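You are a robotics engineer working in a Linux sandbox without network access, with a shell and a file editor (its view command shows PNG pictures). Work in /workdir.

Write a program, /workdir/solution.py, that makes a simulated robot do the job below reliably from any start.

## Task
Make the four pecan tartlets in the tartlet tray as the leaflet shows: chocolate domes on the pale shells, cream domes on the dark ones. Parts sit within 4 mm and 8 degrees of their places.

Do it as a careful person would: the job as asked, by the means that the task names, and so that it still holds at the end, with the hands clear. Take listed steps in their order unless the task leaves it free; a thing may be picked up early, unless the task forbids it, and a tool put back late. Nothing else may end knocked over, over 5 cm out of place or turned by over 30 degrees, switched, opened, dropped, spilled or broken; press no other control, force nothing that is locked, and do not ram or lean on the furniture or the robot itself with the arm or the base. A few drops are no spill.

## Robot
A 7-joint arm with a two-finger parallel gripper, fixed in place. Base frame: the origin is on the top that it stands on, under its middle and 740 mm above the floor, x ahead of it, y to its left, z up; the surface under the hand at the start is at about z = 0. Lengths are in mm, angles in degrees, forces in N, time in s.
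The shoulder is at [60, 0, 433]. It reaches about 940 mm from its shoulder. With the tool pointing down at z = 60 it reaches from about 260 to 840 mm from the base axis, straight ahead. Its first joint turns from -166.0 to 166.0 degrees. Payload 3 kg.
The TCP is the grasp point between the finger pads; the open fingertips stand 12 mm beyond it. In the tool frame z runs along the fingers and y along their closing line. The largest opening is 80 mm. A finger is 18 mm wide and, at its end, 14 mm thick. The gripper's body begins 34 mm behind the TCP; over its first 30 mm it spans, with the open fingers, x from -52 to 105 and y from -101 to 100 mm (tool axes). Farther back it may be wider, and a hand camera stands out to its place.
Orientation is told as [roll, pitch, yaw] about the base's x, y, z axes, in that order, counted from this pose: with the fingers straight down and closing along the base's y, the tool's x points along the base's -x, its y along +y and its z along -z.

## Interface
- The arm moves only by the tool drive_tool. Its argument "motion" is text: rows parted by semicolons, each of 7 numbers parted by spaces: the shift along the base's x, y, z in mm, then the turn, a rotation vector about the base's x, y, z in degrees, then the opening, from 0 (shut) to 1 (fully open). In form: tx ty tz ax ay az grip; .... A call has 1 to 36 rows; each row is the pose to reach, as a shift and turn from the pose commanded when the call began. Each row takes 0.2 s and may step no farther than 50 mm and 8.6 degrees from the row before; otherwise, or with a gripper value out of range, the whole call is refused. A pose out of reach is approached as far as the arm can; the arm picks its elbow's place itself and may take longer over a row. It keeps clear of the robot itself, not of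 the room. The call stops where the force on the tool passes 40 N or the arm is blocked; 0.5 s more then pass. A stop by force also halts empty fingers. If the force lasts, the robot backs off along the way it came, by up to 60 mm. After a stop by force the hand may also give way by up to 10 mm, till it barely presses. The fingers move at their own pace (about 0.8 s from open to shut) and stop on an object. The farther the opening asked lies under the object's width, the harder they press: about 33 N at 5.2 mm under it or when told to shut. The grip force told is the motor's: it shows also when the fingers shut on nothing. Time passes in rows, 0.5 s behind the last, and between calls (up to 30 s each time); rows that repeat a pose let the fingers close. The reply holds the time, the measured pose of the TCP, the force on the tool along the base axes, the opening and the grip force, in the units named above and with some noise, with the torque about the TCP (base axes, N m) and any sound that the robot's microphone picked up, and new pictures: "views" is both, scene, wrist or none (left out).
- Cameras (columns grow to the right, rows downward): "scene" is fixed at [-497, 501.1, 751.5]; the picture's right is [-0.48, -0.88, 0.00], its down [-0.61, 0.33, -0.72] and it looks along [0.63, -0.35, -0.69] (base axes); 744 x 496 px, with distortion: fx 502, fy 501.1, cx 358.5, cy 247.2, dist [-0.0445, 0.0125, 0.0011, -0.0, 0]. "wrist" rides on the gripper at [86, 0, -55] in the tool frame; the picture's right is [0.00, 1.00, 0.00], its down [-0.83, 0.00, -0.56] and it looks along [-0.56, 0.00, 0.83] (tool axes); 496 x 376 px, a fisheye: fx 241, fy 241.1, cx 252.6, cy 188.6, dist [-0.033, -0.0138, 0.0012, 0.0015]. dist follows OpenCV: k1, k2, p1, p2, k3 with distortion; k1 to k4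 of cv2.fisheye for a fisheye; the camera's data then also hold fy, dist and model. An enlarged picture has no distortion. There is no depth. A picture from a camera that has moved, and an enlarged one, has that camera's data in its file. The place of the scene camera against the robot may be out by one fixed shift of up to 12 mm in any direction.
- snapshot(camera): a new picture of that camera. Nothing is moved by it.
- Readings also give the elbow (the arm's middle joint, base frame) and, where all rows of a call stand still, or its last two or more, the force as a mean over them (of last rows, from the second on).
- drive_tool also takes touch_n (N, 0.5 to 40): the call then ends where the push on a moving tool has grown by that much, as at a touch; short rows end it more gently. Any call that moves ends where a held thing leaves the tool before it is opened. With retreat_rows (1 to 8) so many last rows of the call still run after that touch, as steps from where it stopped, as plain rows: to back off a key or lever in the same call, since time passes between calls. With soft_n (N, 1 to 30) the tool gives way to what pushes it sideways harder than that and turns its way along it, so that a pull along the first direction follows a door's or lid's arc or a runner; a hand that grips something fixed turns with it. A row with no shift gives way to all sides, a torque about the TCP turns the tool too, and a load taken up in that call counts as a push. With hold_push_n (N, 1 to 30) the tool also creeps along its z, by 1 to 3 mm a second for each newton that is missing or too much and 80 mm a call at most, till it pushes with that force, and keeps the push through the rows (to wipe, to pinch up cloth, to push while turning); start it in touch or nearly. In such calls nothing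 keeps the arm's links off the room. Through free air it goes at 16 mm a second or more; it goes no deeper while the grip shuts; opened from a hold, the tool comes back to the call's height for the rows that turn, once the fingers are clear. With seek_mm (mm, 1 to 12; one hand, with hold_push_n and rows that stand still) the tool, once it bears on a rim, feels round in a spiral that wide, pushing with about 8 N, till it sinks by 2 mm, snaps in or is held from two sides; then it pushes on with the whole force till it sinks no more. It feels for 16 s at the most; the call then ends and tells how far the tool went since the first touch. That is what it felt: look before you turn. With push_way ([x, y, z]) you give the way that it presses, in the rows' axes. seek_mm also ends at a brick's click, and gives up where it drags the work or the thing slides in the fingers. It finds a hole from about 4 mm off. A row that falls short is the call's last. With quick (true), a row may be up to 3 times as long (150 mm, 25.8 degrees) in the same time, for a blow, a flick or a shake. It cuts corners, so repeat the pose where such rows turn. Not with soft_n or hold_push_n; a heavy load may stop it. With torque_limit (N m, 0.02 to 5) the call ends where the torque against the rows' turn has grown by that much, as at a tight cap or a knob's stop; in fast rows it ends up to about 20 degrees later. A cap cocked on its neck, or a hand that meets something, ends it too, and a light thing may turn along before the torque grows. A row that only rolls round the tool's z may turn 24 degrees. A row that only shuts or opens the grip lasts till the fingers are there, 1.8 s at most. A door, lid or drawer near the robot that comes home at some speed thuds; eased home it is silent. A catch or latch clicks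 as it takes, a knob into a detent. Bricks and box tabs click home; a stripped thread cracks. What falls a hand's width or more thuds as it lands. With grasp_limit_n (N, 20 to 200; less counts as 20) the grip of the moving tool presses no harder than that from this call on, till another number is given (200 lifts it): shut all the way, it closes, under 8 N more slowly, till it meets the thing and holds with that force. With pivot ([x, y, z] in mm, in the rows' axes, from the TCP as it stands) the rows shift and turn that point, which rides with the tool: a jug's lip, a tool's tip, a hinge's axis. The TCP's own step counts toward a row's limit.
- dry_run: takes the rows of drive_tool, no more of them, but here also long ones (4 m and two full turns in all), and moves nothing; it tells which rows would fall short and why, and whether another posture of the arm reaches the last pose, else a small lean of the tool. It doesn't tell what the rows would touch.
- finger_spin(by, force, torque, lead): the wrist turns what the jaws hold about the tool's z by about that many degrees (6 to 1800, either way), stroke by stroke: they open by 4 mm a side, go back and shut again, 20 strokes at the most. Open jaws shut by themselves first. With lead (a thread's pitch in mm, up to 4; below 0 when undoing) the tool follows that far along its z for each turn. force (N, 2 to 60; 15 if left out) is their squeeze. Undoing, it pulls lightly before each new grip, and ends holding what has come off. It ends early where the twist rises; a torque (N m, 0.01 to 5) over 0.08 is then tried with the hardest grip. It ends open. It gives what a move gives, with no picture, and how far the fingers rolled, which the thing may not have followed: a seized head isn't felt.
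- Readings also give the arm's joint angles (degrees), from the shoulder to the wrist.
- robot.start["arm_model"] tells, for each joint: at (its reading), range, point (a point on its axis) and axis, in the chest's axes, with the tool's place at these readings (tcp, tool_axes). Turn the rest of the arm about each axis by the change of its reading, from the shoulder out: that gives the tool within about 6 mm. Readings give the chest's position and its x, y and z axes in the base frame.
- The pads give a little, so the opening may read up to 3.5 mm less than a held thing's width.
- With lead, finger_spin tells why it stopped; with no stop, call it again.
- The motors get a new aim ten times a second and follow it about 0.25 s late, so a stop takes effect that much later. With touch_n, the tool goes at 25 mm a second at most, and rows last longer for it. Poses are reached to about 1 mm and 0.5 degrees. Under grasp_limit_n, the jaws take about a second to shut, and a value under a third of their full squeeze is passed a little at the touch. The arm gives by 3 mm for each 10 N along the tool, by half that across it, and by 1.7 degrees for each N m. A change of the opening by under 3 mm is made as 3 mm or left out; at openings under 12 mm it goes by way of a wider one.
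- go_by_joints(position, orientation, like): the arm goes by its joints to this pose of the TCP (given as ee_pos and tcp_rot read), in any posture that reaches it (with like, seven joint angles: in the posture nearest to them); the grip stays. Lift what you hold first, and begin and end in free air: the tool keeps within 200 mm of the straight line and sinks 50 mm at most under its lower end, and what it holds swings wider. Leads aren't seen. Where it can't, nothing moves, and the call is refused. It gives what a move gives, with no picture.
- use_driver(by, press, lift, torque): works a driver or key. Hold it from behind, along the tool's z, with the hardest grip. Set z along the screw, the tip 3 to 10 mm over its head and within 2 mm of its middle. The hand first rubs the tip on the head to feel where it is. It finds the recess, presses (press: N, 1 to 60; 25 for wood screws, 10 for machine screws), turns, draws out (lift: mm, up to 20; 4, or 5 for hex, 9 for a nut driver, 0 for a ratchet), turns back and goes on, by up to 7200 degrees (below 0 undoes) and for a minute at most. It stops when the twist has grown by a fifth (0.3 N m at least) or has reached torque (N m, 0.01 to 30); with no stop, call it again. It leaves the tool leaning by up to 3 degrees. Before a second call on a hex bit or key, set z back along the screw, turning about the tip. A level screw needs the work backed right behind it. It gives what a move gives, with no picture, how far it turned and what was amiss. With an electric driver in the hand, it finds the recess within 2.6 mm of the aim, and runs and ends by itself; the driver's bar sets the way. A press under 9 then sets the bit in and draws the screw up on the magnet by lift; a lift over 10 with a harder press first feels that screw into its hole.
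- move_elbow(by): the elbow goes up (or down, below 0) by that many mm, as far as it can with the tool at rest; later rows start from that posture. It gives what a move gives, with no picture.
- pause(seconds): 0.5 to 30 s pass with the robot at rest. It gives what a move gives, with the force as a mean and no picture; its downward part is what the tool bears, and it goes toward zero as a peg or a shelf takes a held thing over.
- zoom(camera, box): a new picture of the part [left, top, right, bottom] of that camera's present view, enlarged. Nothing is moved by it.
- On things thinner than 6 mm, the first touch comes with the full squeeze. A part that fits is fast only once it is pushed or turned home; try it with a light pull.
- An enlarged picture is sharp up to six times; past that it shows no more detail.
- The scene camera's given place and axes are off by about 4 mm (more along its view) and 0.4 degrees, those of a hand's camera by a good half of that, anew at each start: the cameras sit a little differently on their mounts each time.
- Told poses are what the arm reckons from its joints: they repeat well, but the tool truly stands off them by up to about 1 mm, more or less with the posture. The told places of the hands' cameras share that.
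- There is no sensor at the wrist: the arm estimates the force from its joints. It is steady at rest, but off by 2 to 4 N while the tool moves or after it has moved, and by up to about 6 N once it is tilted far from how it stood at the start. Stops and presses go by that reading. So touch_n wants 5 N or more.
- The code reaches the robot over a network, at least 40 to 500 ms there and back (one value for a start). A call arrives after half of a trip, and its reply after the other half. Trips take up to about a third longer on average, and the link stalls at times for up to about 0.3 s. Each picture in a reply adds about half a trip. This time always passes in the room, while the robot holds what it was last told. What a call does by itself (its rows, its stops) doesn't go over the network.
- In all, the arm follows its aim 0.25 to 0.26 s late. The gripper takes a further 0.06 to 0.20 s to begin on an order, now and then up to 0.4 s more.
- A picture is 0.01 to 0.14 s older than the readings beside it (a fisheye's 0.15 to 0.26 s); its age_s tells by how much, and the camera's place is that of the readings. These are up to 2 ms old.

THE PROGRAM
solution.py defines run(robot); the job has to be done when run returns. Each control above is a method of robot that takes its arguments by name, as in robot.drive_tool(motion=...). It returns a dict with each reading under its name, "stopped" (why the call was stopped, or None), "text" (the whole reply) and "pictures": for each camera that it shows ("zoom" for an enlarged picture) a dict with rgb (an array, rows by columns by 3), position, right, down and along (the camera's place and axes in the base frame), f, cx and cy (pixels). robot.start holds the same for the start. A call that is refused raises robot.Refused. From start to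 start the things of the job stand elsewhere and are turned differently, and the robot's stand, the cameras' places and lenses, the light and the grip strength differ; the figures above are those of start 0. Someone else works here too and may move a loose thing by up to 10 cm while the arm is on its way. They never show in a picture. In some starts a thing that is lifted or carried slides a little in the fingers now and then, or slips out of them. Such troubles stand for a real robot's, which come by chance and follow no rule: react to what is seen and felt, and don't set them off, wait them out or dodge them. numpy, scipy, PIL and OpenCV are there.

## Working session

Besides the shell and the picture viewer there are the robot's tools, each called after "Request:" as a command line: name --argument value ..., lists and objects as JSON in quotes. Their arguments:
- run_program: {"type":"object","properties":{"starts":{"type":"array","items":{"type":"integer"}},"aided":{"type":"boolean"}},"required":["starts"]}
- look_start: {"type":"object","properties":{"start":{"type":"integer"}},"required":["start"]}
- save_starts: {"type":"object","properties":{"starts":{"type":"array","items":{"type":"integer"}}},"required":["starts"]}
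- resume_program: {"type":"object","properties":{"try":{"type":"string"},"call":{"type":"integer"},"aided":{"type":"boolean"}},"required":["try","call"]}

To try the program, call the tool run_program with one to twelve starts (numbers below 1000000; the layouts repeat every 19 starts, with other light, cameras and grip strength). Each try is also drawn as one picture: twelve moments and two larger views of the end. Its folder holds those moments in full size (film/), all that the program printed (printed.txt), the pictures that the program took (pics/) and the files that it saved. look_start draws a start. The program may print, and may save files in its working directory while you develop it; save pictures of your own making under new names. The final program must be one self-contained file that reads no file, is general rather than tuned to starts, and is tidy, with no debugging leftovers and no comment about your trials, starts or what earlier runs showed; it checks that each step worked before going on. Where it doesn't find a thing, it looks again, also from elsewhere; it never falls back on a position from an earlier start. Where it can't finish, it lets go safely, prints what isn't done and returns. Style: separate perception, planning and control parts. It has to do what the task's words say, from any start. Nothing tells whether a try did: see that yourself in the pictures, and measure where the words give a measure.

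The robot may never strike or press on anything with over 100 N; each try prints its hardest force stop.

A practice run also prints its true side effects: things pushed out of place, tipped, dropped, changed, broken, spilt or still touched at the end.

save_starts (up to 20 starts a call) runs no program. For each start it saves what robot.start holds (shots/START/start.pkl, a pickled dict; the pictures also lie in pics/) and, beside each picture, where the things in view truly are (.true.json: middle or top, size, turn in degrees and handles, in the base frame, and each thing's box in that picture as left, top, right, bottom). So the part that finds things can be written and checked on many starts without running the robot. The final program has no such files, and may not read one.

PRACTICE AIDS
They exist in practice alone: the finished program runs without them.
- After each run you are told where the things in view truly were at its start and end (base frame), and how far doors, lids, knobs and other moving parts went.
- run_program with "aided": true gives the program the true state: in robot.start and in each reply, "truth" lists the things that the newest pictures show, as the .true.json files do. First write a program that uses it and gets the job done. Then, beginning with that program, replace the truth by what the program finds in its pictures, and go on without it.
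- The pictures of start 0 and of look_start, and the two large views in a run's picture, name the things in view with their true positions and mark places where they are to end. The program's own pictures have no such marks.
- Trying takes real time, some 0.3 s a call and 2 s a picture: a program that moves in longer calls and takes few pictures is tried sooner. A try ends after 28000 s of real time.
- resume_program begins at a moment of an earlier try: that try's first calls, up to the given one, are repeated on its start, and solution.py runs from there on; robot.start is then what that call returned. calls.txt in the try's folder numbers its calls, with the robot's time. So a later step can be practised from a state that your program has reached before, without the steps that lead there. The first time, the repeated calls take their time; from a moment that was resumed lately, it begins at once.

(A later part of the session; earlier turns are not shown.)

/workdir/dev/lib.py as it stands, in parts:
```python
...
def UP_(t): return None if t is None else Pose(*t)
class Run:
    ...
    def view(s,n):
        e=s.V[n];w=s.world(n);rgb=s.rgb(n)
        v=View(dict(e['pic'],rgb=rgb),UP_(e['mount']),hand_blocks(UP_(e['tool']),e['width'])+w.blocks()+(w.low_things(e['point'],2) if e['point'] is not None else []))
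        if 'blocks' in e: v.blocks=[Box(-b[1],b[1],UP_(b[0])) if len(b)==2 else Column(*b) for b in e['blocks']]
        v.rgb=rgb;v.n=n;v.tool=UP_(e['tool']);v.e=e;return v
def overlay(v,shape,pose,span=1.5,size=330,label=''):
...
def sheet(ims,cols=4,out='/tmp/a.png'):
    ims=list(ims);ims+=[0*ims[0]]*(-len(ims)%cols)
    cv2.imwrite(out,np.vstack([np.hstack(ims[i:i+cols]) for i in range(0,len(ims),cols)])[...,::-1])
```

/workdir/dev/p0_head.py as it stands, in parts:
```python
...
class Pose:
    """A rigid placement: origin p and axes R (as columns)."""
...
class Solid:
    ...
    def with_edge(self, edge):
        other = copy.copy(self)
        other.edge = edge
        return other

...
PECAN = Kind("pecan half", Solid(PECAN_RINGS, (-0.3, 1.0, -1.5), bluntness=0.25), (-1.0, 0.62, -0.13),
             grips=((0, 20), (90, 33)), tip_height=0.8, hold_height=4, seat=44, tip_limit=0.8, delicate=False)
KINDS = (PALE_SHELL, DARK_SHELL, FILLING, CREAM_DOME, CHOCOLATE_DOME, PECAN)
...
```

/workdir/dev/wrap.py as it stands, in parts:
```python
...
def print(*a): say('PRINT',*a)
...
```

```bash
cd /workdir; cat > dev/tr.sh <<'E'
#!/bin/bash
# troubles of runs, repeated lines folded
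for d in /workdir/runs/$1*; do echo "## $(basename $d)"; grep -E "PRINT|STOP|NO ROUTE|LIKE|TEXT" $d/log.txt | grep -vE "drive_tool stopped in row [12]: the held thing left.* [1-9][0-9]*\.[0-9]$" | sed -E 's/the commanded pose is now.*(\[[^]]*\] \[[^]]*\] [0-9.]+)$/\1/' | cut -c1-${2:-140} | awk '{k=$0; sub(/^\[[0-9]+\] /,"",k); if(k==p){n++} else {if(n)printf " (+%d)",n; if(NR>1)printf "\n"; printf "%s",$0; n=0}; p=k} END{if(n)printf " (+%d)",n; printf "\n"}' | head -${3:-14}; done
E
chmod +x dev/tr.sh; dev/tr.sh 027
```

```text
## 027_start0
[311] PRINT a chocolate dome is not where it was seen
[555] PRINT a pecan half sits 1.0 mm and 5 degrees off its place
[589] PRINT a pecan half sits 0.9 mm and 7 degrees off its place
## 027_start2
[354] PRINT found no way for the arm (+2)
[433] LIKE [  28.   32.    0.  156.   -0.   -7. -175.] [28.4, 31.7, -3.8, 155.0, -16.3, -6.6, -161.3]
[457] STOP drive_tool stopped in row 5: the held thing left the tool; [216.7, -57.7, 55.9] [1.1, 1.4, -0.7] 0.0
[462] PRINT a pecan half slipped out of the fingers
[568] STOP drive_tool stopped in row 6: the force on the tool changed by as much as was asked; th [212.8, -58.6, 29.1] [1.0, 2.2, 0.5] 0.0
## 027_start20
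[443] STOP drive_tool stopped in row 2: the held thing left the tool; [153.7, -146.9, 29.7] [-0.2, -2.1, 1.9] 0.4
[444] PRINT the fingers missed a pecan half
[547] STOP drive_tool stopped in row 4: the force on the tool changed by as much as was asked; th [157.4, -145.1, 37.4] [0.5, -1.7, 1.2] 0.0
[547] PRINT the fingers met something at a pecan half
[563] STOP drive_tool stopped in row 4: the force on the tool changed by as much as was asked; th [156.5, -144.8, 38.0] [0.8, -0.3, -0.4] 0.
[563] PRINT the fingers met something at a pecan half
[578] STOP drive_tool stopped in row 4: the force on the tool changed by as much as was asked; th [157.1, -144.0, 37.8] [0.2, -0.2, 1.6] 0.6
[578] PRINT the fingers met something at a pecan half
[594] STOP drive_tool stopped in row 4: the force on the tool changed by as much as was asked; th [158.7, -142.8, 37.5] [-1.0, -1.0, 1.3] 0.
[594] PRINT the fingers met something at a pecan half
[609] STOP drive_tool stopped in row 4: the force on the tool changed by as much as was asked; th [159.3, -141.2, 37.8] [0.8, 0.3, 2.3] 0.5
[609] PRINT the fingers met something at a pecan half
[621] PRINT found no way to take a pecan half
[642] PRINT a pecan half is not where it was seen
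## 027_start3
[378] PRINT a chocolate dome is not where it was seen
[417] PRINT a chocolate dome sits 3.7 mm and 4 degrees off its place
## 027_start5
[162] NO ROUTE [  48.   65.   10.   71.   -3.   48. -123.] [   7.   30.   -5.  157.  -86.   -1. -108.]
[162] NO ROUTE [  48.   65.   10.   71.   -3.   48. -123.] [   8.   30.   -5.  157.  -88.    1. -119.]
[162] NO ROUTE [  48.   65.   10.   71.   -3.   48. -123.] [ -6.  31.   5. 157. -90.   3. -93.]
[162] NO ROUTE [  48.   65.   10.   71.   -3.   48. -123.] [  -9.   30.   12.  157.  -95.   11. -130.]
[206] PRINT a filling disc slipped out of the fingers
[553] STOP go_by_joints the held thing left the tool; [238.8, -175.8, 57.9] [-2.0, 0.8, -0.4] 0.0
[553] LIKE [ -23.   35.   33.  156.  -54.   41. -167.] [-77.2, 31.0, 19.7, 157.7, -6.5, 20.7, -158.8]
[558] PRINT a pecan half slipped out of the fingers
[579] STOP go_by_joints the held thing left the tool; [349.8, 9.6, 56.4] [0.7, -1.9, -0.3] 0.1
[583] PRINT a pecan half slipped out of the fingers
[661] PRINT a pecan half sits 2.4 mm and 16 degrees off its place
## 027_start7
[398] NO ROUTE [ -50.   46.   14.  112.  -21.   32. -168.] [  -1.   31.    1.  157.  -70.    1. -115.]
[398] NO ROUTE [ -50.   46.   14.  112.  -21.   32. -168.] [   3.   30.   -2.  157.  -70.    2. -128.]
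[398] NO ROUTE [ -50.   46.   14.  112.  -21.   32. -168.] [  -3.   31.    1.  157.  -71.   -1. -100.]
[398] NO ROUTE [ -50.   46.   14.  112.  -21.   32. -168.] [  10.   30.   -7.  157.  -71.    1. -140.]
[398] NO ROUTE [ -50.   46.   14.  112.  -21.   32. -168.] [ -3.  32.  -1. 156. -75.  -4. -83.]
[398] NO ROUTE [ -50.   46.   14.  112.  -21.   32. -168.] [  18.   31.  -14.  156.  -73.   -2. -150.]
[398] NO ROUTE [ -50.   46.   14.  112.  -21.   32. -168.] [   6.   30.   -4.  161.  -46.   -5. -121.]
[398] NO ROUTE [ -50.   46.   14.  112.  -21.   32. -168.] [   4.   31.   -3.  161.  -46.   -7. -107.]
[398] NO ROUTE [ -50.   46.   14.  112.  -21.   32. -168.] [   9.   30.   -5.  161.  -46.   -4. -134.]
[398] NO ROUTE [ -50.   46.   14.  112.  -21.   32. -168.] [  14.   30.   -9.  161.  -46.   -3. -147.]
[398] NO ROUTE [ -50.   46.   14.  112.  -21.   32. -168.] [  5.  32.  -5. 162. -47. -10. -92.]
[398] NO ROUTE [ -50.   46.   14.  112.  -21.   32. -168.] [  21.   30.  -13.  161.  -46.   -4. -159.]
[398] PRINT found no way for the arm
[399] NO ROUTE [ -50.   46.   14.  112.  -21.   32. -168.] [  -1.   31.    1.  157.  -70.    1. -115.]
## 027_start8
[334] PRINT a chocolate dome is not where it was seen
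## 027_start9
[315] LIKE [ 42.  31.   0. 160.  -0. -11. -63.] [43.8, 30.8, -4.9, 159.9, -14.9, -10.7, -50.7]
[395] PRINT a chocolate dome is not where it was seen
[526] PRINT a pecan half sits 3.5 mm and 3 degrees off its place
```

```bash
cd /workdir; awk -F'[][]' '$2>=370 && $2<=398' runs/027_start7/log.txt | grep -v "NO ROUTE" | cut -c1-190; echo; awk -F'[][]' '$2>=345 && $2<=372' runs/027_start2/log.txt | cut -c1-190; echo;  awk -F'[][]' '$2>=432 && $2<=452' runs/027_start20/log.txt | cut -c1-190; awk -F'[][]' '$2>=535 && $2<=563' runs/027_start20/log.txt | cut -c1-190
```

```text
[370] watch_load 1 sup 0.88/0.88 at [242.9 -18.4  44.2] tilt 2.3 d 0.4/0.9 err [-0.7 -0.5  0.2] T 0  F1.8
[371] tray sup 1.00 share 0.13 [273.9  28.    0. ] -86.6
[379] tray sup 1.00 share 0.45 [274.5  28.3   0.1] -86.6
[380] inspect 1 sup 1.00/1.00 at [245.7 -18.9  27.3] tilt 1.0 d 3.0/1.0 err [0.8 0.1 1.3] T 0  off [0.3 2.6 1.3]  cream dome (45, -34) 
[385] locate 1 sup 1.00/1.00 at [ 521.1 -326.1    1.3] tilt 2.3 d 1.8/2.3 err [-1.1  0.2  1.3] T 0  
[385] == grasps cream dome [ 521. -326.    0.] 758 [ -49   45   12  111  -18   32 -169] lean 8 w 42 cost 2.0
[388] locate 2 sup 0.96/0.93 at [ 521.1 -326.1   -0.2] tilt 0.7 d 0.2/0.7 err [-0.9 -0.2 -0.2] T 0  
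[390] locate 3 sup 0.97/0.98 at [ 521.2 -326.3   -0. ] tilt 0.4 d 0.2/0.4 err [-0.9 -0.3 -0. ] T 0  
[396] GRIP True 41.3>41.4/1.3
[398] watch_load 1 sup 0.00/0.00 at [ 522.2 -326.5   40.9] tilt 0.2 d 0.0/0.0 err [ 0.1 -0.5 -0.1] T 0  F0.9
[398] seatings [327.7  76.5  26. ] 185 [  -1   30    0  156  -69    1 -114] cost 1.0
[398] PRINT found no way for the arm

[345] tray sup 1.00 share 0.39 [312.8 130.2  -0.4] -97.3
[353] tray sup 1.00 share 0.62 [312.6 130.3  -0.5] -97.3
[354] inspect 1 sup 1.00/1.00 at [273.3  90.4  27.3] tilt 0.4 d 1.3/0.4 err [0.3 0.4 1.3] T 0  off [-0.5  0.1  1.3]  cream dome (45, -34) 
[354] PRINT found no way for the arm
[354] PRINT found no way for the arm
[354] PRINT found no way for the arm
[359] locate 1 sup 1.00/1.00 at [ 398.7 -108.9    1.6] tilt 1.4 d 5.2/1.4 err [ 0.6 -0.1  1.6] T 0  
[359] == grasps chocolate dome [ 399. -109.    0.] 27 [-18  32   5 154  21  -7 -33] lean 0 w 42 cost 2.3
[362] locate 2 sup 0.98/0.97 at [ 398.1 -108.6    0.3] tilt 3.2 d 0.7/3.2 err [0.6 0.3 0.3] T 0  
[364] locate 3 sup 0.94/0.86 at [ 398.2 -108.4    0.1] tilt 2.8 d 0.2/2.8 err [0.6 0.4 0.1] T 0  
[366] GRIP True 38.0>41.1/10.0
[368] watch_load 1 sup 0.99/0.99 at [ 398.1 -108.5   40.8] tilt 0.3 d 0.4/0.3 err [ 0.1  0.6 -0.2] T 0  F9.6
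[368] seatings [284.5 179.3  26. ] 193 [ 31  32  11 164  20 -17 -16] cost 2.2
[371] watch_load 1 sup 0.81/0.81 at [284.9 180.1  44.2] tilt 2.5 d 0.7/2.8 err [0.2 0.4 0.2] T 0  F9.8
[372] tray sup 1.00 share 0.37 [312.4 130.8  -0.3] -97.2

[432] inspect 1 sup 1.00/1.00 at [399.7   2.1  27. ] tilt 0.4 d 1.1/0.4 err [-0.4  0.1  1. ] T 0  off [-0.3 -0.4  1. ]  cream dome (-45, 56) 
[436] locate 1 sup 1.00/1.00 at [ 153.1 -146.2   14.9] tilt 0.6 d 1.3/3.5 err [ 0.1 -0.2  0.9] T 0 dyaw 0.4 
[436] == grasps pecan half [ 153. -146.   14.] 15 [-36  31 -10 159   0  31  -7] lean 42 w 33 cost 4.8
[439] locate 2 sup 1.00/1.00 at [ 152.8 -146.1   14.4] tilt 0.5 d 0.5/0.5 err [-0.2 -0.1  0.4] T 0 dyaw 0.4 
[441] locate 3 sup 1.00/1.00 at [ 152.8 -146.1   14.6] tilt 0.5 d 0.6/0.5 err [-0.3 -0.2  0.6] T 0 dyaw 0.4 
[443] STOP drive_tool stopped in row 2: the held thing left the tool; the commanded pose is now t [153.7, -146.9, 29.7] [-0.2, -2.1, 1.9] 0.4
[443] GRIP False 29.0>28.3/0.4
[444] PRINT the fingers missed a pecan half
[535] tray sup 1.00 share 0.52 [328.    3.3   0.3] -130.3
[536] inspect 1 sup 0.99/0.99 at [342.5 -66.8  45.1] tilt 0.4 d 1.1/0.4 off [-0.8  0.4  1.1] yaw 0.2 pecan half (45, 56) 
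[541] locate 1 sup 1.00/1.00 at [ 152.1 -147.1   12.6] tilt 13.8 d 1.5/13.8 err [ 0.9 -0.2 -1.5] T 0 dyaw -0.1 
[541] == grasps pecan half [ 152. -147.   13.] 7 [-19  31 -18 160  -2  32   6] lean 42 w 33 cost 10.6
[544] locate 2 sup 0.81/0.62 at [ 152.5 -146.8   10.9] tilt 14.2 d 1.8/2.7 err [ 1.5  0.  -3.2] T 0 dyaw -0.9 
[546] locate 3 sup 0.75/0.64 at [ 152.6 -146.8   10.9] tilt 14.6 d 0.1/1.0 err [ 1.7 -0.1 -3.3] T 0 dyaw -1.1 
[547] STOP drive_tool stopped in row 4: the force on the tool changed by as much as was asked; th [157.4, -145.1, 37.4] [0.5, -1.7, 1.2] 0.0
[547] PRINT the fingers met something at a pecan half
[556] locate 1 sup 1.00/1.00 at [ 152.1 -147.1   12.9] tilt 14.5 d 2.1/2.1 err [ 0.  -0.2 -1.3] T 0 dyaw 0.4 
[556] == grasps pecan half [ 152. -147.   13.] 15 [-19  31 -18 159  -2  34   7] lean 42 w 33 cost 13.5
[560] locate 2 sup 0.87/0.74 at [ 152.5 -146.7   11.7] tilt 13.8 d 1.3/0.8 err [ 0.3  0.1 -2.5] T 0 dyaw 0.2 
[562] locate 3 sup 0.87/0.84 at [ 152.5 -146.6   11.5] tilt 14.0 d 0.2/2.4 err [ 0.5  0.  -2.6] T 0 dyaw -0.6 
[563] STOP drive_tool stopped in row 4: the force on the tool changed by as much as was asked; th [156.5, -144.8, 38.0] [0.8, -0.3, -0.4] 0.0
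[563] PRINT the fingers met something at a pecan half
```

```bash
cd /workdir/dev; cat > show.py <<'E'
"""show.py run n n n ... [run n ...]: overlays of the fits whose last view is n, or the plain view"""
from lib import *
K={k.name:k for k in KINDS};ims=[];size=int(os.environ.get('S',320))
for a in sys.argv[1:]:
    if 'start' in a: R=Run(a);continue
    n=int(a);n=min(R.V,key=lambda m:abs(m-n));v=R.view(n);F=[f for f in R.fits if f['views'][-1]==n]
    if F:
        f=F[-1];p=UP_(f['pose']);ims.append(overlay(v,K[f['kind'][0]].shape.with_edge(f['edge']),p,size=size,label='%s %.2f t%.0f'%(f['who'],f['latest'],p.tilt)))
        if os.environ.get('T'): print(n,f['truth'])
    else: ims.append(overlay(v,PECAN.shape,Pose((0,0,5000)),size=size))
sheet(ims,min(len(ims),1600//size))
E
T=1 python show.py 027_start20 436 439 441 541 544 546 027_start0 311 027_start3 378 027_start8 334 027_start9 395 | cut -c1-250; for s in 0:311 3:378 8:334 9:395; do awk -F'[][]' -v n=${s#*:} '$2>=n-6 && $2<=n' ../runs/027_start${s%:*}/log.txt | cut -c1-150; done
```

```text
436 {'name': 'pecan half', 'centre': [153.0, -146.0, 19.0], 'size': [33.0, 20.0, 10.0], 'yaw': -129.0, 'tilt': 0, 'foot_top_z': [14.0, 24.0]}
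439 {'name': 'pecan half', 'centre': [153.0, -146.0, 19.0], 'size': [33.0, 20.0, 10.0], 'yaw': -129.0, 'tilt': 0, 'foot_top_z': [14.0, 24.0]}
441 {'name': 'pecan half', 'centre': [153.0, -146.0, 19.0], 'size': [33.0, 20.0, 10.0], 'yaw': -129.0, 'tilt': 0, 'foot_top_z': [14.0, 24.0]}
541 {'name': 'pecan half', 'centre': [152.0, -146.0, 19.0], 'size': [33.0, 20.0, 10.0], 'yaw': -128.0, 'tilt': 0, 'foot_top_z': [14.0, 24.0]}
544 {'name': 'pecan half', 'centre': [152.0, -146.0, 19.0], 'size': [33.0, 20.0, 10.0], 'yaw': -128.0, 'tilt': 0, 'foot_top_z': [14.0, 24.0]}
546 {'name': 'pecan half', 'centre': [152.0, -146.0, 19.0], 'size': [33.0, 20.0, 10.0], 'yaw': -128.0, 'tilt': 0, 'foot_top_z': [14.0, 24.0]}
378 None
395 None
[307] tray sup 1.00 share 0.27 [256.6 146.7  -0.3] -51.4
[308] inspect 1 sup 1.00/1.00 at [328.  147.1  12.7] tilt 1.3 d 1.7/1.3 err [0.2 1.2 1.2] T 0  off [-0.7  0.3  1.2]  filling disc (45, 56) 
[311] PRINT a chocolate dome is not where it was seen
[372] tray sup 0.94 share 0.56 [233.8 140.8  -0.3] -95.2
[373] inspect 1 sup 0.98/0.98 at [195.3  99.7  27.1] tilt 0.3 d 1.6/0.3 err [ 1.3 -0.3  1.1] T 0  off [-0.7 -0.7  1.1]  cream dome (45, -34) 
[378] locate 1 sup 0.11/0.11 at [158.4  26.6   2.7] tilt 1.5 d 1.9/1.5 
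[378] PRINT a chocolate dome is not where it was seen
[330] tray sup 1.00 share 0.34 [269.8 144.    0.4] -87.6
[331] inspect 1 sup 1.00/1.00 at [327.3 101.3  12.9] tilt 0.7 d 1.8/0.7 err [-0.7  0.2  1.4] T 0  off [ 0.1 -0.3  1.4]  filling disc (45, 56) 
[334] PRINT a chocolate dome is not where it was seen
[392] locate 1 sup 1.00/1.00 at [ 267.3 -388.6    2.2] tilt 0.3 d 2.6/0.3 err [0.3 0.4 2.2] T 0  
[392] == grasps chocolate dome [ 267. -389.    0.] 837 [-65  36   2 145   0  -9 -12] lean 8 w 42 cost 1.9
[395] locate 2 sup 0.50/0.00 at [ 267.3 -388.6    1.8] tilt 0.5 d 1.8/0.5 
[395] PRINT a chocolate dome is not where it was seen
```

View /tmp/a.png

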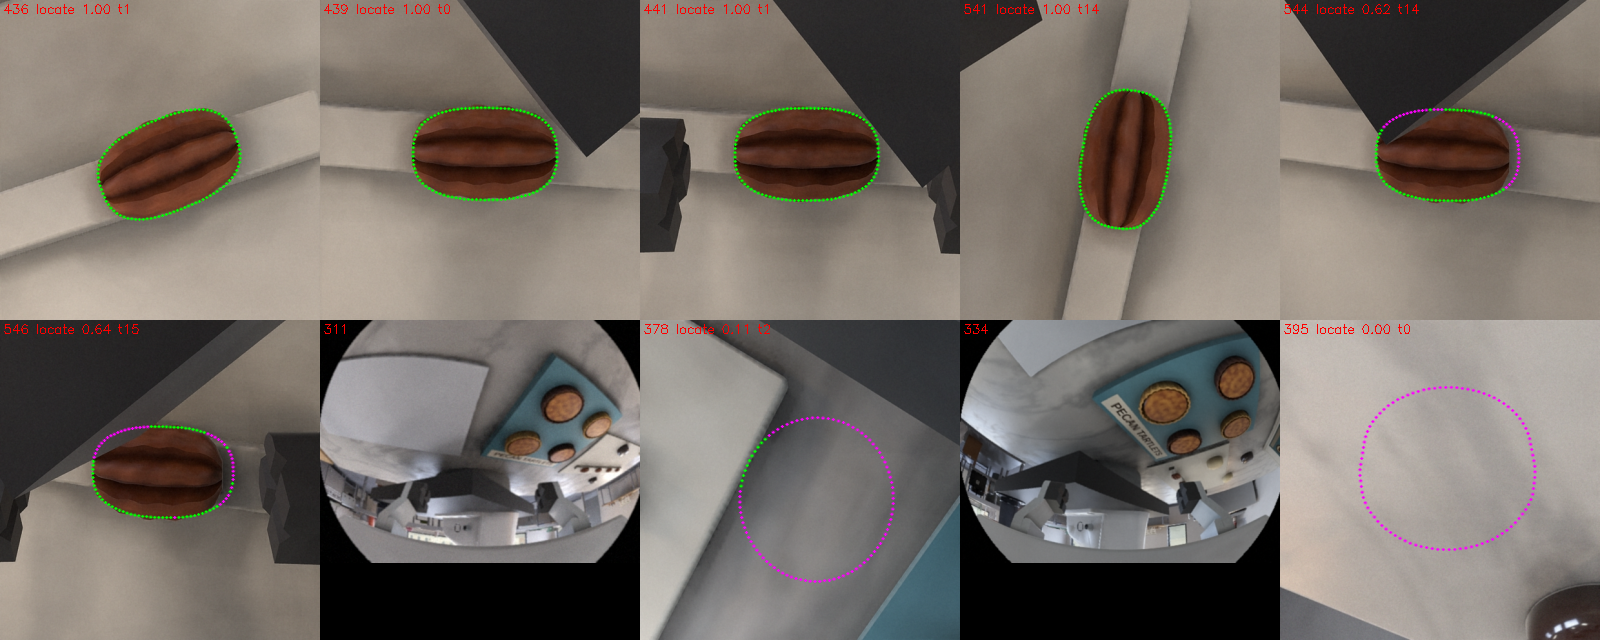

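```bash
cd /workdir; for r in runs/027_*; do echo "# $r"; grep -E "GRIP|== grasps pecan|slipped|sits" $r/log.txt | awk '/== grasps pecan/{k=1; g=$0; sub(/.*half /,"",g); sub(/\] [0-9]+ \[.*\] lean/,"] L",g); sub(/ cost.*/,"",g)} /GRIP/{if(k)printf "%s %s %s; ", $1,g,$4} /slipped|sits/{if(k) printf "**%s** ",$6} END{print ""}'; done | tr -s ' ' | cut -c1-600; awk -F'[][]' '$2>=545 && $2<=590' runs/027_start5/log.txt | cut -c1-170
```

```text
# runs/027_start0
[442] [320. -68. 14.] L 42 w 33 29.0>30.4/8.3; [470] [ 375. -119. 14.] L 8 w 20 16.0>18.2/13.8; [498] [ 429. -170. 14.] L 0 w 20 16.0>18.2/13.0; [524] [ 484. -221. 14.] L 8 w 20 16.0>18.2/13.4; **sits** [570] [201. 161. 46.] L 42 w 33 29.0>30.4/7.8; **sits** [605] [200. 160. 46.] L 42 w 33 29.0>30.4/6.3; 
# runs/027_start2
[456] [215. -57. 14.] L 42 w 33 29.0>30.7/6.1; **slipped** [478] [ 216. -133. 14.] L 42 w 33 29.0>30.7/5.7; [507] [ 215. -207. 14.] L 28 w 20 16.0>18.9/9.4; [535] [ 215. -282. 14.] L 15 w 20 16.0>18.5/8.5; [570] [213. -57. 12.] L 8 w 33 29.0>30.7/5.6; 
# runs/027_start20
[443] [ 153. -146. 14.] L 42 w 33 29.0>28.3/0.4; [460] [ 103. -201. 14.] L 42 w 33 29.0>30.4/7.3; [489] [ 52. -256. 14.] L 28 w 20 16.0>17.8/15.7; [519] [ 1. -311. 14.] L 15 w 20 16.0>18.2/16.5; 
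# runs/027_start3
[529] [185. -59. 14.] L 42 w 33 29.0>30.6/6.4; [560] [ 185. -135. 14.] L 42 w 33 29.0>30.4/7.1; [589] [ 187. -208. 14.] L 28 w 20 16.0>18.2/14.1; [618] [ 188. -283. 14.] L 15 w 20 16.0>18.2/10.6; 
# runs/027_start5
[494] [216. -58. 14.] L 42 w 33 29.0>30.6/6.1; [521] [ 216. -133. 14.] L 42 w 33 29.0>30.4/6.5; [550] [ 216. -208. 14.] L 28 w 20 16.0>18.4/9.7; **slipped** [576] [ 289. -181. 9.] L 15 w 20 16.0>18.5/10.3; **slipped** [603] [391. 0. 0.] L 22 w 20 16.0>18.7/10.0; [630] [ 215. -282. 14.] L 15 w 20 16.0>18.4/9.0; **sits** [673] [295. 88. 46.] L 8 w 20 16.0>18.4/8.9; 
# runs/027_start7

# runs/027_start8
[485] [192. -51. 14.] L 42 w 33 29.0>30.7/6.1; [512] [ 195. -125. 14.] L 42 w 33 29.0>30.4/7.1; [538] [ 199. -199. 14.] L 32 w 20 16.0>18.5/12.0; [567] [ 202. -274. 14.] L 22 w 20 16.0>18.2/11.9; 
# runs/027_start9
[473] [216. -7. 14.] L 42 w 33 29.0>30.6/6.3; [499] [216. -83. 14.] L 42 w 33 29.0>30.7/4.8; **sits** [537] [215. 221. 45.] L 28 w 33 29.0>30.7/5.6; [564] [ 216. -157. 14.] L 42 w 20 16.0>18.6/9.7; [591] [ 216. -233. 14.] L 22 w 20 16.0>18.6/9.3; 
[546] locate 2 sup 0.93/0.86 at [ 214.4 -207.6   14.6] tilt 0.4 d 1.3/0.4 err [-0.5 -0.5  0.6] T 0 dyaw -0.1 
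[548] locate 3 sup 0.89/0.79 at [ 214.2 -207.7   14.5] tilt 0.5 d 0.6/0.5 err [-0.8 -0.6  0.5] T 0 dyaw 0.0 
[550] GRIP True 16.0>18.4/9.7
[552] watch_load 1 sup 0.85/0.85 at [ 213.2 -207.6   40.8] tilt 4.6 d 0.8/4.6 err [-0.8  0.8  0.8] T 0 dyaw -1.1 F9.1
[552] seatings [293.6 177.   44. ] 9 [  -3   33   38  150  -71   47 -169] cost 1.4
[553] STOP go_by_joints the held thing left the tool; the commanded pose is now the measured one [238.8, -175.8, 57.9] [-2.0, 0.8, -0.4] 0.0
[553] LIKE [ -23.   35.   33.  156.  -54.   41. -167.] [-77.2, 31.0, 19.7, 157.7, -6.5, 20.7, -158.8]
[558] watch_load 1 sup 0.87/0.87 at [293.7 178.2  55.6] tilt 1.6 d 7.6/3.0 F0.1
[558] PRINT a pecan half slipped out of the fingers
[568] locate 1 sup 1.00/1.00 at [ 289.4 -180.9    9.1] tilt 2.1 d 4.9/2.5 err [0.6 0.  3.1] T 0 dyaw 0.6 
[568] == grasps pecan half [ 289. -181.    9.] 227 [ -77   34   17  157  -44    3 -104] lean 15 w 20 cost 2.8
[572] locate 2 sup 1.00/1.00 at [ 288.4 -181.1    7. ] tilt 0.7 d 2.4/0.7 err [-0.5 -0.1  1. ] T 0 dyaw 0.4 
[574] locate 3 sup 0.99/0.98 at [ 288.2 -181.1    6.9] tilt 0.9 d 0.9/0.9 err [-0.7 -0.1  0.9] T 0 dyaw 0.3 
[576] GRIP True 16.0>18.5/10.3
[578] watch_load 1 sup 0.95/0.95 at [ 287.3 -180.8   41.4] tilt 1.6 d 0.8/1.5 err [-0.7  0.3  0.4] T 0 dyaw -0.0 F9.9
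[578] seatings [293.6 177.   44. ] 15 [  24   25    5  156  -69   16 -172] cost 1.3
[579] STOP go_by_joints the held thing left the tool; the commanded pose is now the measured one [349.8, 9.6, 56.4] [0.7, -1.9, -0.3] 0.1
[583] watch_load 1 sup 0.70/0.70 at [292.  178.3  62.6] tilt 2.4 d 1.2/15.6 F0.0
[583] PRINT a pecan half slipped out of the fingers
```

```bash
cd /workdir/dev; T=1 python show.py 027_start5 568 574 595 599 601 605 612 620 661 666 | cut -c1-170;  awk -F'[][]' '$2>=190 && $2<=222' ../runs/027_start5/log.txt | cut -c1-170
```

```text
568 {'name': 'pecan half', 'centre': [289.0, -181.0, 11.0], 'size': [33.0, 20.0, 10.0], 'yaw': -93.0, 'tilt': 0, 'foot_top_z': [6.0, 16.0]}
574 {'name': 'pecan half', 'centre': [289.0, -181.0, 11.0], 'size': [33.0, 20.0, 10.0], 'yaw': -93.0, 'tilt': 0, 'foot_top_z': [6.0, 16.0]}
596 {'name': 'pecan half', 'centre': [391.0, 0.0, 5.0], 'size': [33.0, 20.0, 10.0], 'yaw': -177.0, 'tilt': 180, 'foot_top_z': [0.0, 10.0]}
599 {'name': 'pecan half', 'centre': [391.0, 0.0, 5.0], 'size': [33.0, 20.0, 10.0], 'yaw': -177.0, 'tilt': 180, 'foot_top_z': [0.0, 10.0]}
601 {'name': 'pecan half', 'centre': [391.0, 0.0, 5.0], 'size': [33.0, 20.0, 10.0], 'yaw': -177.0, 'tilt': 180, 'foot_top_z': [0.0, 10.0]}
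605 {'name': 'pecan half', 'centre': [390.0, 1.0, 46.0], 'size': [33.0, 20.0, 10.0], 'yaw': -177.0, 'tilt': 180, 'foot_top_z': [41.0, 51.0]}
618 {'name': 'pecan half', 'centre': [294.0, 178.0, 49.0], 'size': [33.0, 20.0, 10.0], 'yaw': -88.0, 'tilt': 180, 'foot_top_z': [44.0, 54.0]}
661 None
665 None
[192] locate 2 sup 1.00/1.00 at [ 19.6 305.    1.3] tilt 0.7 d 1.4/0.7 err [0.6 0.1 0.8] T 0  
[194] locate 3 sup 1.00/0.99 at [ 19.6 304.9   1. ] tilt 0.4 d 1.0/0.4 err [ 0.6 -0.   0.5] T 0  
[200] GRIP True 46.4>46.4/1.6
[202] watch_load 1 sup 1.00/1.00 at [ 18.5 304.9  40.4] tilt 1.3 d 0.6/1.4 err [ 0.5  0.7 -0.1] T 0  F1.2
[202] seatings [204.1 174.3  11.5] 50 [ 47  26   0 158  19  26  -2] cost 1.1
[206] watch_load 1 sup 0.93/0.93 at [196.1 170.9  36.7] tilt 1.8 d 9.2/3.2 F0.0
[206] PRINT a filling disc slipped out of the fingers
[215] locate 1 sup 1.00/1.00 at [241.4 495.3   6.8] tilt 0.6 d 3.9/0.6 err [1.3 0.3 0.3] T 0  
[215] == grasps filling disc [241. 495.   6.] 686 [ 74  39  -5 128 -20   7  67] lean 8 w 47.3 cost 3.0
[218] locate 2 sup 0.97/0.94 at [241.1 495.3   7.1] tilt 0.3 d 1.2/0.3 err [1.2 0.3 0.6] T 0  
[220] locate 3 sup 0.97/0.97 at [241.  495.2   7. ] tilt 0.6 d 1.0/0.6 err [1.1 0.2 0.5] T 0  
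```

View /tmp/a.png

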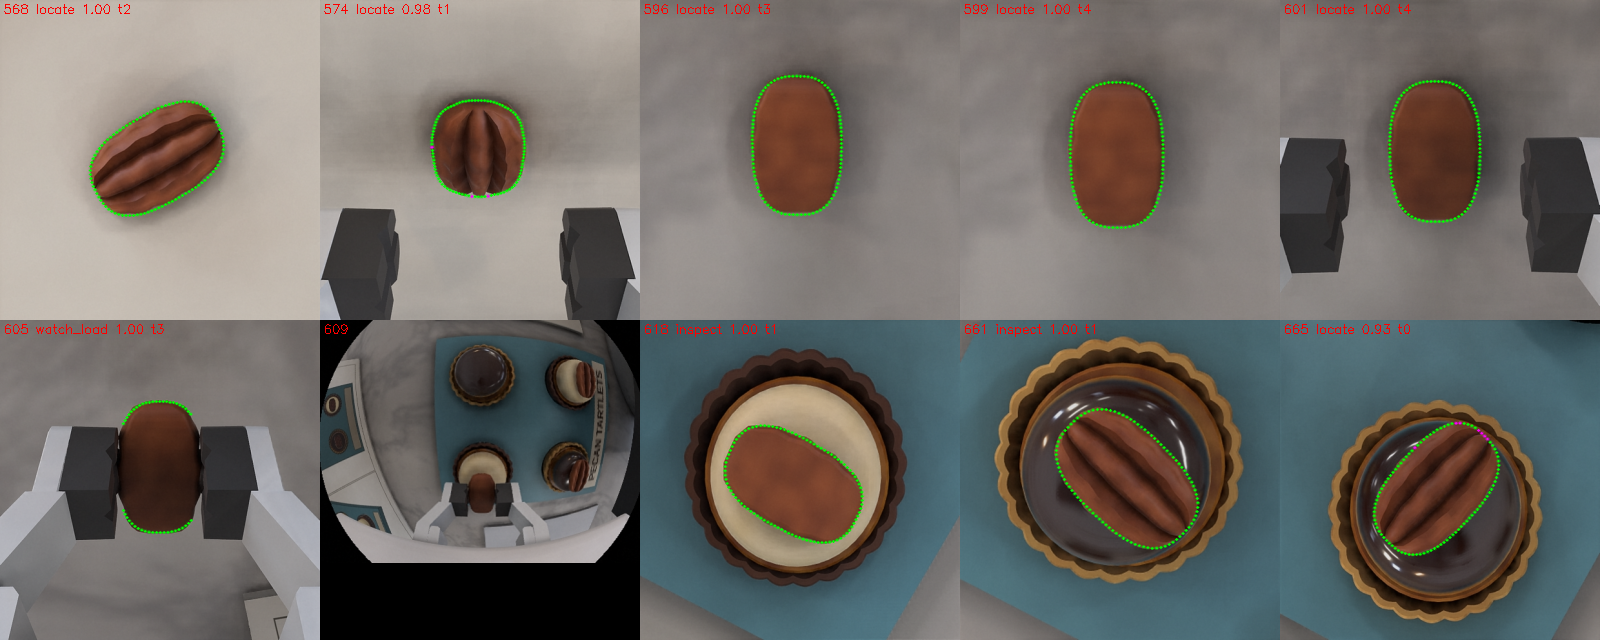

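```bash
cd /workdir; wc dev/p*.py dev/wrap.py; cat dev/build.sh
```

```text
  300  1502 12355 dev/p0_head.py
  324  2084 17093 dev/p1_see.py
  447  2993 24499 dev/p2_plan.py
  604  2538 27170 dev/p3_job.py
   20    51  1036 dev/plate.py
   95   410  6422 dev/wrap.py
 1790  9578 88575 total
#!/bin/bash
cd /workdir
if [ "$1" = final ]; then cat dev/p[0-3]_*.py > solution.py; else cat dev/p[0-3]_*.py dev/wrap.py $1 > solution.py; fi
python -m py_compile solution.py
```

```bash
cd /workdir; cat dev/p0_head.py
```

```text
"""Assemble four pecan tartlets in the tartlet tray, in the order of the leaflet.

Lengths are in mm, angles in degrees and forces in N, in the robot's base frame.
The parts of this file: models of the things, perception, planning, control, and the job.
"""
import copy
import itertools
from dataclasses import dataclass, field

import cv2
import numpy as np
from scipy import ndimage
from scipy.linalg import block_diag
from scipy.optimize import least_squares
from scipy.spatial.transform import Rotation

# ----------------------------------------------------------------------------------------------
# Geometry and models of the things
# ----------------------------------------------------------------------------------------------

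UP = np.array([0.0, 0.0, 1.0])
TOOL_DOWN = np.diag([-1.0, 1.0, -1.0])


def unit(vectors):
    return vectors / np.maximum(np.linalg.norm(vectors, axis=-1, keepdims=True), 1e-9)


def turn(axes, angles):
    return Rotation.from_euler(axes, angles, degrees=True).as_matrix()


def angle_between(a, b):
    return np.degrees(np.arccos(np.clip(np.sum(unit(a) * unit(b), axis=-1), -1, 1)))


def circle(count):
    angles = np.arange(count) * 2 * np.pi / count
    return np.stack([np.cos(angles), np.sin(angles), np.zeros(count)], axis=1)


class Pose:
    """A rigid placement: origin p and axes R (as columns)."""

    def __init__(self, p=(0, 0, 0), R=None):
        self.p = np.array(p, float)
        self.R = np.eye(3) if R is None else np.array(R, float)

    def __matmul__(self, other):
        return Pose(self.apply(other.p), self.R @ other.R)

    def apply(self, points):
        return np.asarray(points, float) @ self.R.T + self.p

    def local(self, points):
        return (np.asarray(points, float) - self.p) @ self.R

    def inverse(self):
        return Pose(-self.p @ self.R, self.R.T)

    def shifted(self, shift):
        return Pose(self.p + shift, self.R)

    def nudged(self, step):
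        """The pose after a shift step[:3] and a turn step[3:] about its own origin."""
        return Pose(self.p + step[:3], Rotation.from_rotvec(step[3:], degrees=True).as_matrix() @ self.R)

    def step_to(self, other):
        return np.r_[other.p - self.p, Rotation.from_matrix(other.R @ self.R.T).as_rotvec(degrees=True)]

    def distance(self, other):
        return float(np.linalg.norm(other.p - self.p))

    def angle(self, other):
        return float(np.linalg.norm(self.step_to(other)[3:]))

    @property
    def tilt(self):
        return float(angle_between(self.R[:, 2], UP))

    @property
    def yaw(self):
        return float(np.degrees(np.arctan2(self.R[1, 0], self.R[0, 0])))


def upright(p, yaw=0.0):
    return Pose(p, turn("z", yaw))


class Box:
    """A block between two corners in the frame of a pose."""

    def __init__(self, low, high, pose=None):
        low, high = np.minimum(low, high), np.maximum(low, high)
        self.pose = (pose or Pose()) @ Pose((low + high) / 2)
        self.half = (high - low) / 2

    def distance(self, points):
        beyond = np.abs(self.pose.local(points)) - self.half
        return np.linalg.norm(np.maximum(beyond, 0), axis=-1) + np.minimum(beyond.max(axis=-1), 0)

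    def hides(self, eye, points):
        start = self.pose.local(eye)
        way = self.pose.local(points) - start
        way = np.where(np.abs(way) < 1e-6, 1e-6, way)
        a, b = (-self.half - start) / way, (self.half - start) / way
        enter, leave = np.minimum(a, b).max(axis=-1), np.maximum(a, b).min(axis=-1)
        return (enter < leave) & (enter < 1) & (leave > 0)


class Column:
    """An upright cylinder that stands on the table."""

    def __init__(self, centre, radius, top):
        self.centre, self.radius, self.top = np.array(centre[:2], float), radius, top

    def distance(self, points):
        side = np.linalg.norm(points[..., :2] - self.centre, axis=-1) - self.radius
        above = points[..., 2] - self.top
        return np.hypot(np.maximum(side, 0), np.maximum(above, 0)) + np.minimum(np.maximum(side, above), 0)

    def hides(self, eye, points):
        way = points - eye
        low = np.clip((self.top - eye[2]) / np.minimum(way[..., 2], -1e-6), 0, None)
        nearest = way[..., :2] @ (self.centre - eye[:2]) / np.maximum(np.sum(way[..., :2] ** 2, axis=-1), 1e-6)
        share = np.clip(nearest, np.minimum(low, 1), 1)[..., None]
        return (low < 1) & (np.linalg.norm(eye[:2] + share * way[..., :2] - self.centre, axis=-1) < self.radius)


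class Solid:
    """A convex part whose origin is the middle of its underside.

    It is given by round rings (radius, height) or by blunt ovals (half length, half width, height).
    """

    def __init__(self, rings, edge, bluntness=0.0):
        self.round = len(rings[0]) == 2
        self.radius = max(ring[0] for ring in rings)
        self.half_width = max(ring[-2] for ring in rings)
        self.height = rings[-1][-1]
        self.edge = np.array(edge, float)
        section = np.sign(circle(60)) * np.abs(circle(60)) ** (1 - bluntness)
        self.points = np.vstack([section * [ring[0], ring[-2], 0] + ring[-1] * UP for ring in rings])

    def with_edge(self, edge):
        other = copy.copy(self)
        other.edge = edge
        return other

    def outline(self, eye):
        """Points of the silhouette as seen from the eye, and the direction out of it at each."""
        along = unit(self.points.mean(axis=0) - eye)
        right = unit(np.cross(along, np.eye(3)[np.argmin(np.abs(along))]))
        plane = np.array([right, np.cross(along, right)])
        rays = self.points - eye
        flat = rays @ plane.T / (rays @ along)[:, None]
        hull = cv2.convexHull(np.float32(flat * 1000), returnPoints=False)[:, 0]
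        hull = np.r_[hull, hull[0]]
        length = np.r_[0, np.cumsum(np.linalg.norm(np.diff(flat[hull], axis=0), axis=1))]
        at = np.linspace(0, length[-1], 96, endpoint=False)
        points = np.stack([np.interp(at, length, column) for column in self.points[hull].T], axis=1)
        tangents = np.roll(points, -1, axis=0) - np.roll(points, 1, axis=0)
        out = unit(np.cross(tangents, points - eye))
        out *= np.sign(np.sum(out * (points - self.points.mean(axis=0)), axis=1))[:, None]
        return points, tangents, out, np.tile(self.edge, (len(points), 1))


class Drawing:
    """Flat convex patches, each given by its corners and by how its colour differs from that around it."""

    def __init__(self, patches, spacing):
        rows = []
        for corners, edge in patches:
            corners = np.array(corners, float)
            for a, b in zip(corners, np.roll(corners, -1, axis=0)):
                out = unit(np.cross(b - a, UP))
                out *= np.sign(out @ (a - corners.mean(axis=0)))
                shares = np.linspace(0, 1, int(np.linalg.norm(b - a) / spacing) + 2)[1:-1]
                rows += [(a + share * (b - a), b - a, out, edge) for share in shares]
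        self.samples = [np.array(column, float) for column in zip(*rows)]

    def outline(self, eye):
        return self.samples


def rectangle(left, right, near, far, z=0.0):
    return [(left, near, z), (right, near, z), (right, far, z), (left, far, z)]


# Colours are (log brightness, log red over blue, log green over magenta). An edge is told by weights
# on the colour just inside less the colour just outside.
TRAY_HALF = (90.0, 101.0)
TRAY_TOP = 15.0
TRAY_COLOUR = (-0.55, -0.5, 0.15)
WELLS = ((-45, 56), (45, 56), (-45, -34), (45, -34))


class TrayShape(Drawing):
    """The tray's top: its rim, its wells and its label, which lies along the side at -y."""

    def __init__(self):
        x, y = TRAY_HALF
        super().__init__([(rectangle(-x, x, -y, y, TRAY_TOP), (0, -1.5, 2.0)),
                          (rectangle(-80.4, 80.4, -96.5, -73.7, TRAY_TOP), (0.5, 1.0, -1.0))]
                         + [((*well, TRAY_TOP) + 27.5 * circle(26), (-1.0, 0, 0)) for well in WELLS], spacing=6)

    def outline(self, eye):
        """Without the stretches of the rim where a side of the tray shows."""
        points, _, out, _ = self.samples
        on_rim = np.any(np.abs(points[:, :2]) > np.array(TRAY_HALF) - 0.1, axis=1)
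        clear = ~on_rim | (np.sum(out * (eye - points), axis=1) < 0)
        return [column[clear] for column in self.samples]


@dataclass(frozen=True, eq=False)
class Kind:
    name: str
    shape: Solid
    colour: tuple       # against the table
    grips: tuple        # (turn of the closing line from the part's y, width between the pads)
    tip_height: float   # of the fingertips over the part's underside
    hold_height: float  # of the line where the pads bear
    seat: float         # height of the underside in the finished tartlet
    tip_limit: float    # how far over the seat the fingertips have to stay
    delicate: bool      # breaks or dents in a firm grip


SHELL_RINGS = [(23.3, 0), (28.1, 18), (28.1, 19)]
FILLING_RINGS = [(20.3, 0), (23.8, 13.5), (22.6, 15)]
DOME_RINGS = [(20.4, 0), (21.1, 1), (21.1, 9), (20.7, 11), (20.3, 13), (19, 15), (17.6, 16.5), (13, 18)]
GLOSSY_DOME_RINGS = [(radius - 0.55, height) for radius, height in DOME_RINGS]  # its rim mirrors the backdrop
PECAN_RINGS = [(13.8, 7.7, 0), (15.7, 9.7, 2), (16.3, 10, 4.5), (14.5, 9.5, 7), (11.3, 5.3, 9), (8.8, 2.4, 10)]

SHELL = dict(grips=((0, 57),), tip_height=10.5, hold_height=18, seat=7.5, tip_limit=9, delicate=True)
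DOME = dict(grips=((0, 42),), tip_height=3.5, hold_height=8, seat=26, tip_limit=2)
PALE_SHELL = Kind("pale shell", Solid(SHELL_RINGS, (0, 1.0, 0)), (-0.39, 0.76, 0.10), **SHELL)
DARK_SHELL = Kind("dark shell", Solid(SHELL_RINGS, (-0.4, 1.0, -1.5)), (-1.22, 0.43, -0.09), **SHELL)
FILLING = Kind("filling disc", Solid(FILLING_RINGS, (0, 1.0, 0)), (-0.48, 0.92, 0.06),
               grips=((0, 47.3),), tip_height=10, hold_height=14, seat=11.5, tip_limit=16, delicate=True)
CREAM_DOME = Kind("cream dome", Solid(DOME_RINGS, (0.3, 3.0, 3.0)), (0.17, 0.20, 0.04), **DOME, delicate=True)
CHOCOLATE_DOME = Kind("chocolate dome", Solid(GLOSSY_DOME_RINGS, (-0.8, 0, -2.0)), (-0.96, 0.15, -0.07),
                      **DOME, delicate=False)
PECAN = Kind("pecan half", Solid(PECAN_RINGS, (-0.3, 1.0, -1.5), bluntness=0.25), (-1.0, 0.62, -0.13),
             grips=((0, 20), (90, 33)), tip_height=0.8, hold_height=4, seat=44, tip_limit=0.8, delicate=False)
KINDS = (PALE_SHELL, DARK_SHELL, FILLING, CREAM_DOME, CHOCOLATE_DOME, PECAN)

# The leaflet's tartlets, from the bottom up, by their wells in the tray's frame; pecans lie along its x.
DARK_TARTLET = (DARK_SHELL, FILLING, CREAM_DOME, PECAN)
PALE_TARTLET = (PALE_SHELL, FILLING, CHOCOLATE_DOME, PECAN)
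RECIPE = dict(zip(WELLS, (DARK_TARTLET, PALE_TARTLET, PALE_TARTLET, DARK_TARTLET)))

TRAY = TrayShape()
BOARD_TOP = 6.0
RAIL_TOP = 14.0

# The leaflet's frame lies on its sheet, in the middle of the lower edge, with y up the sheet.
LEAFLET_SLOPE = 60.0
LEAFLET_PANELS = (rectangle(80, 172, 16, 124),
                  [(-93, 42, 0), (7, 24, 0), (46, 108, 0), (-53, 125, 0)],
                  [(-194, 180, 0), (-125, 166, 0), (-103, 226, 0), (-171, 234, 0)])
LEAFLET = Drawing([(panel, (-0.3, -1.0, 1.0)) for panel in LEAFLET_PANELS], spacing=8)

# The robot's own stand: plate, pedestal, first link and post.
ARM_AXIS = np.array([60.0, 0.0, 0.0])
STAND = (Box((-200, -130, 70), (145, 215, 100)), Column((0, 0), 105, 70),
         Column(ARM_AXIS, 64, 480), Column((-160, 172), 32, 1500))


@dataclass(eq=False)
class Part:
    kind: Kind
    pose: Pose
    setbacks: list = field(default_factory=list)  # the tool's poses where a step with this part failed

    @property
    def middle(self):
        return self.pose.apply(self.kind.shape.height / 2 * UP)

    def column(self, wider=0.0, lower=0.0):
        top = self.pose.apply(self.kind.shape.points)[:, 2].max()
        return Column(self.middle, self.kind.shape.radius + wider, top - lower)


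def leaflet_blocks(pose):
    foot = upright(pose.p, pose.yaw)
    return [Box((-212, 0, -8), (212, 308, 2), pose), Box((-160, 70, 0), (160, 195, 110), foot)]


def azimuth(point):
    return np.degrees(np.arctan2(point[..., 1] - ARM_AXIS[1], point[..., 0] - ARM_AXIS[0]))


def reach(point):
    return np.linalg.norm((point - ARM_AXIS)[..., :2], axis=-1)


def around_arm(radius, angle, z):
    return ARM_AXIS + turn("z", angle) @ [radius, 0, z]
```

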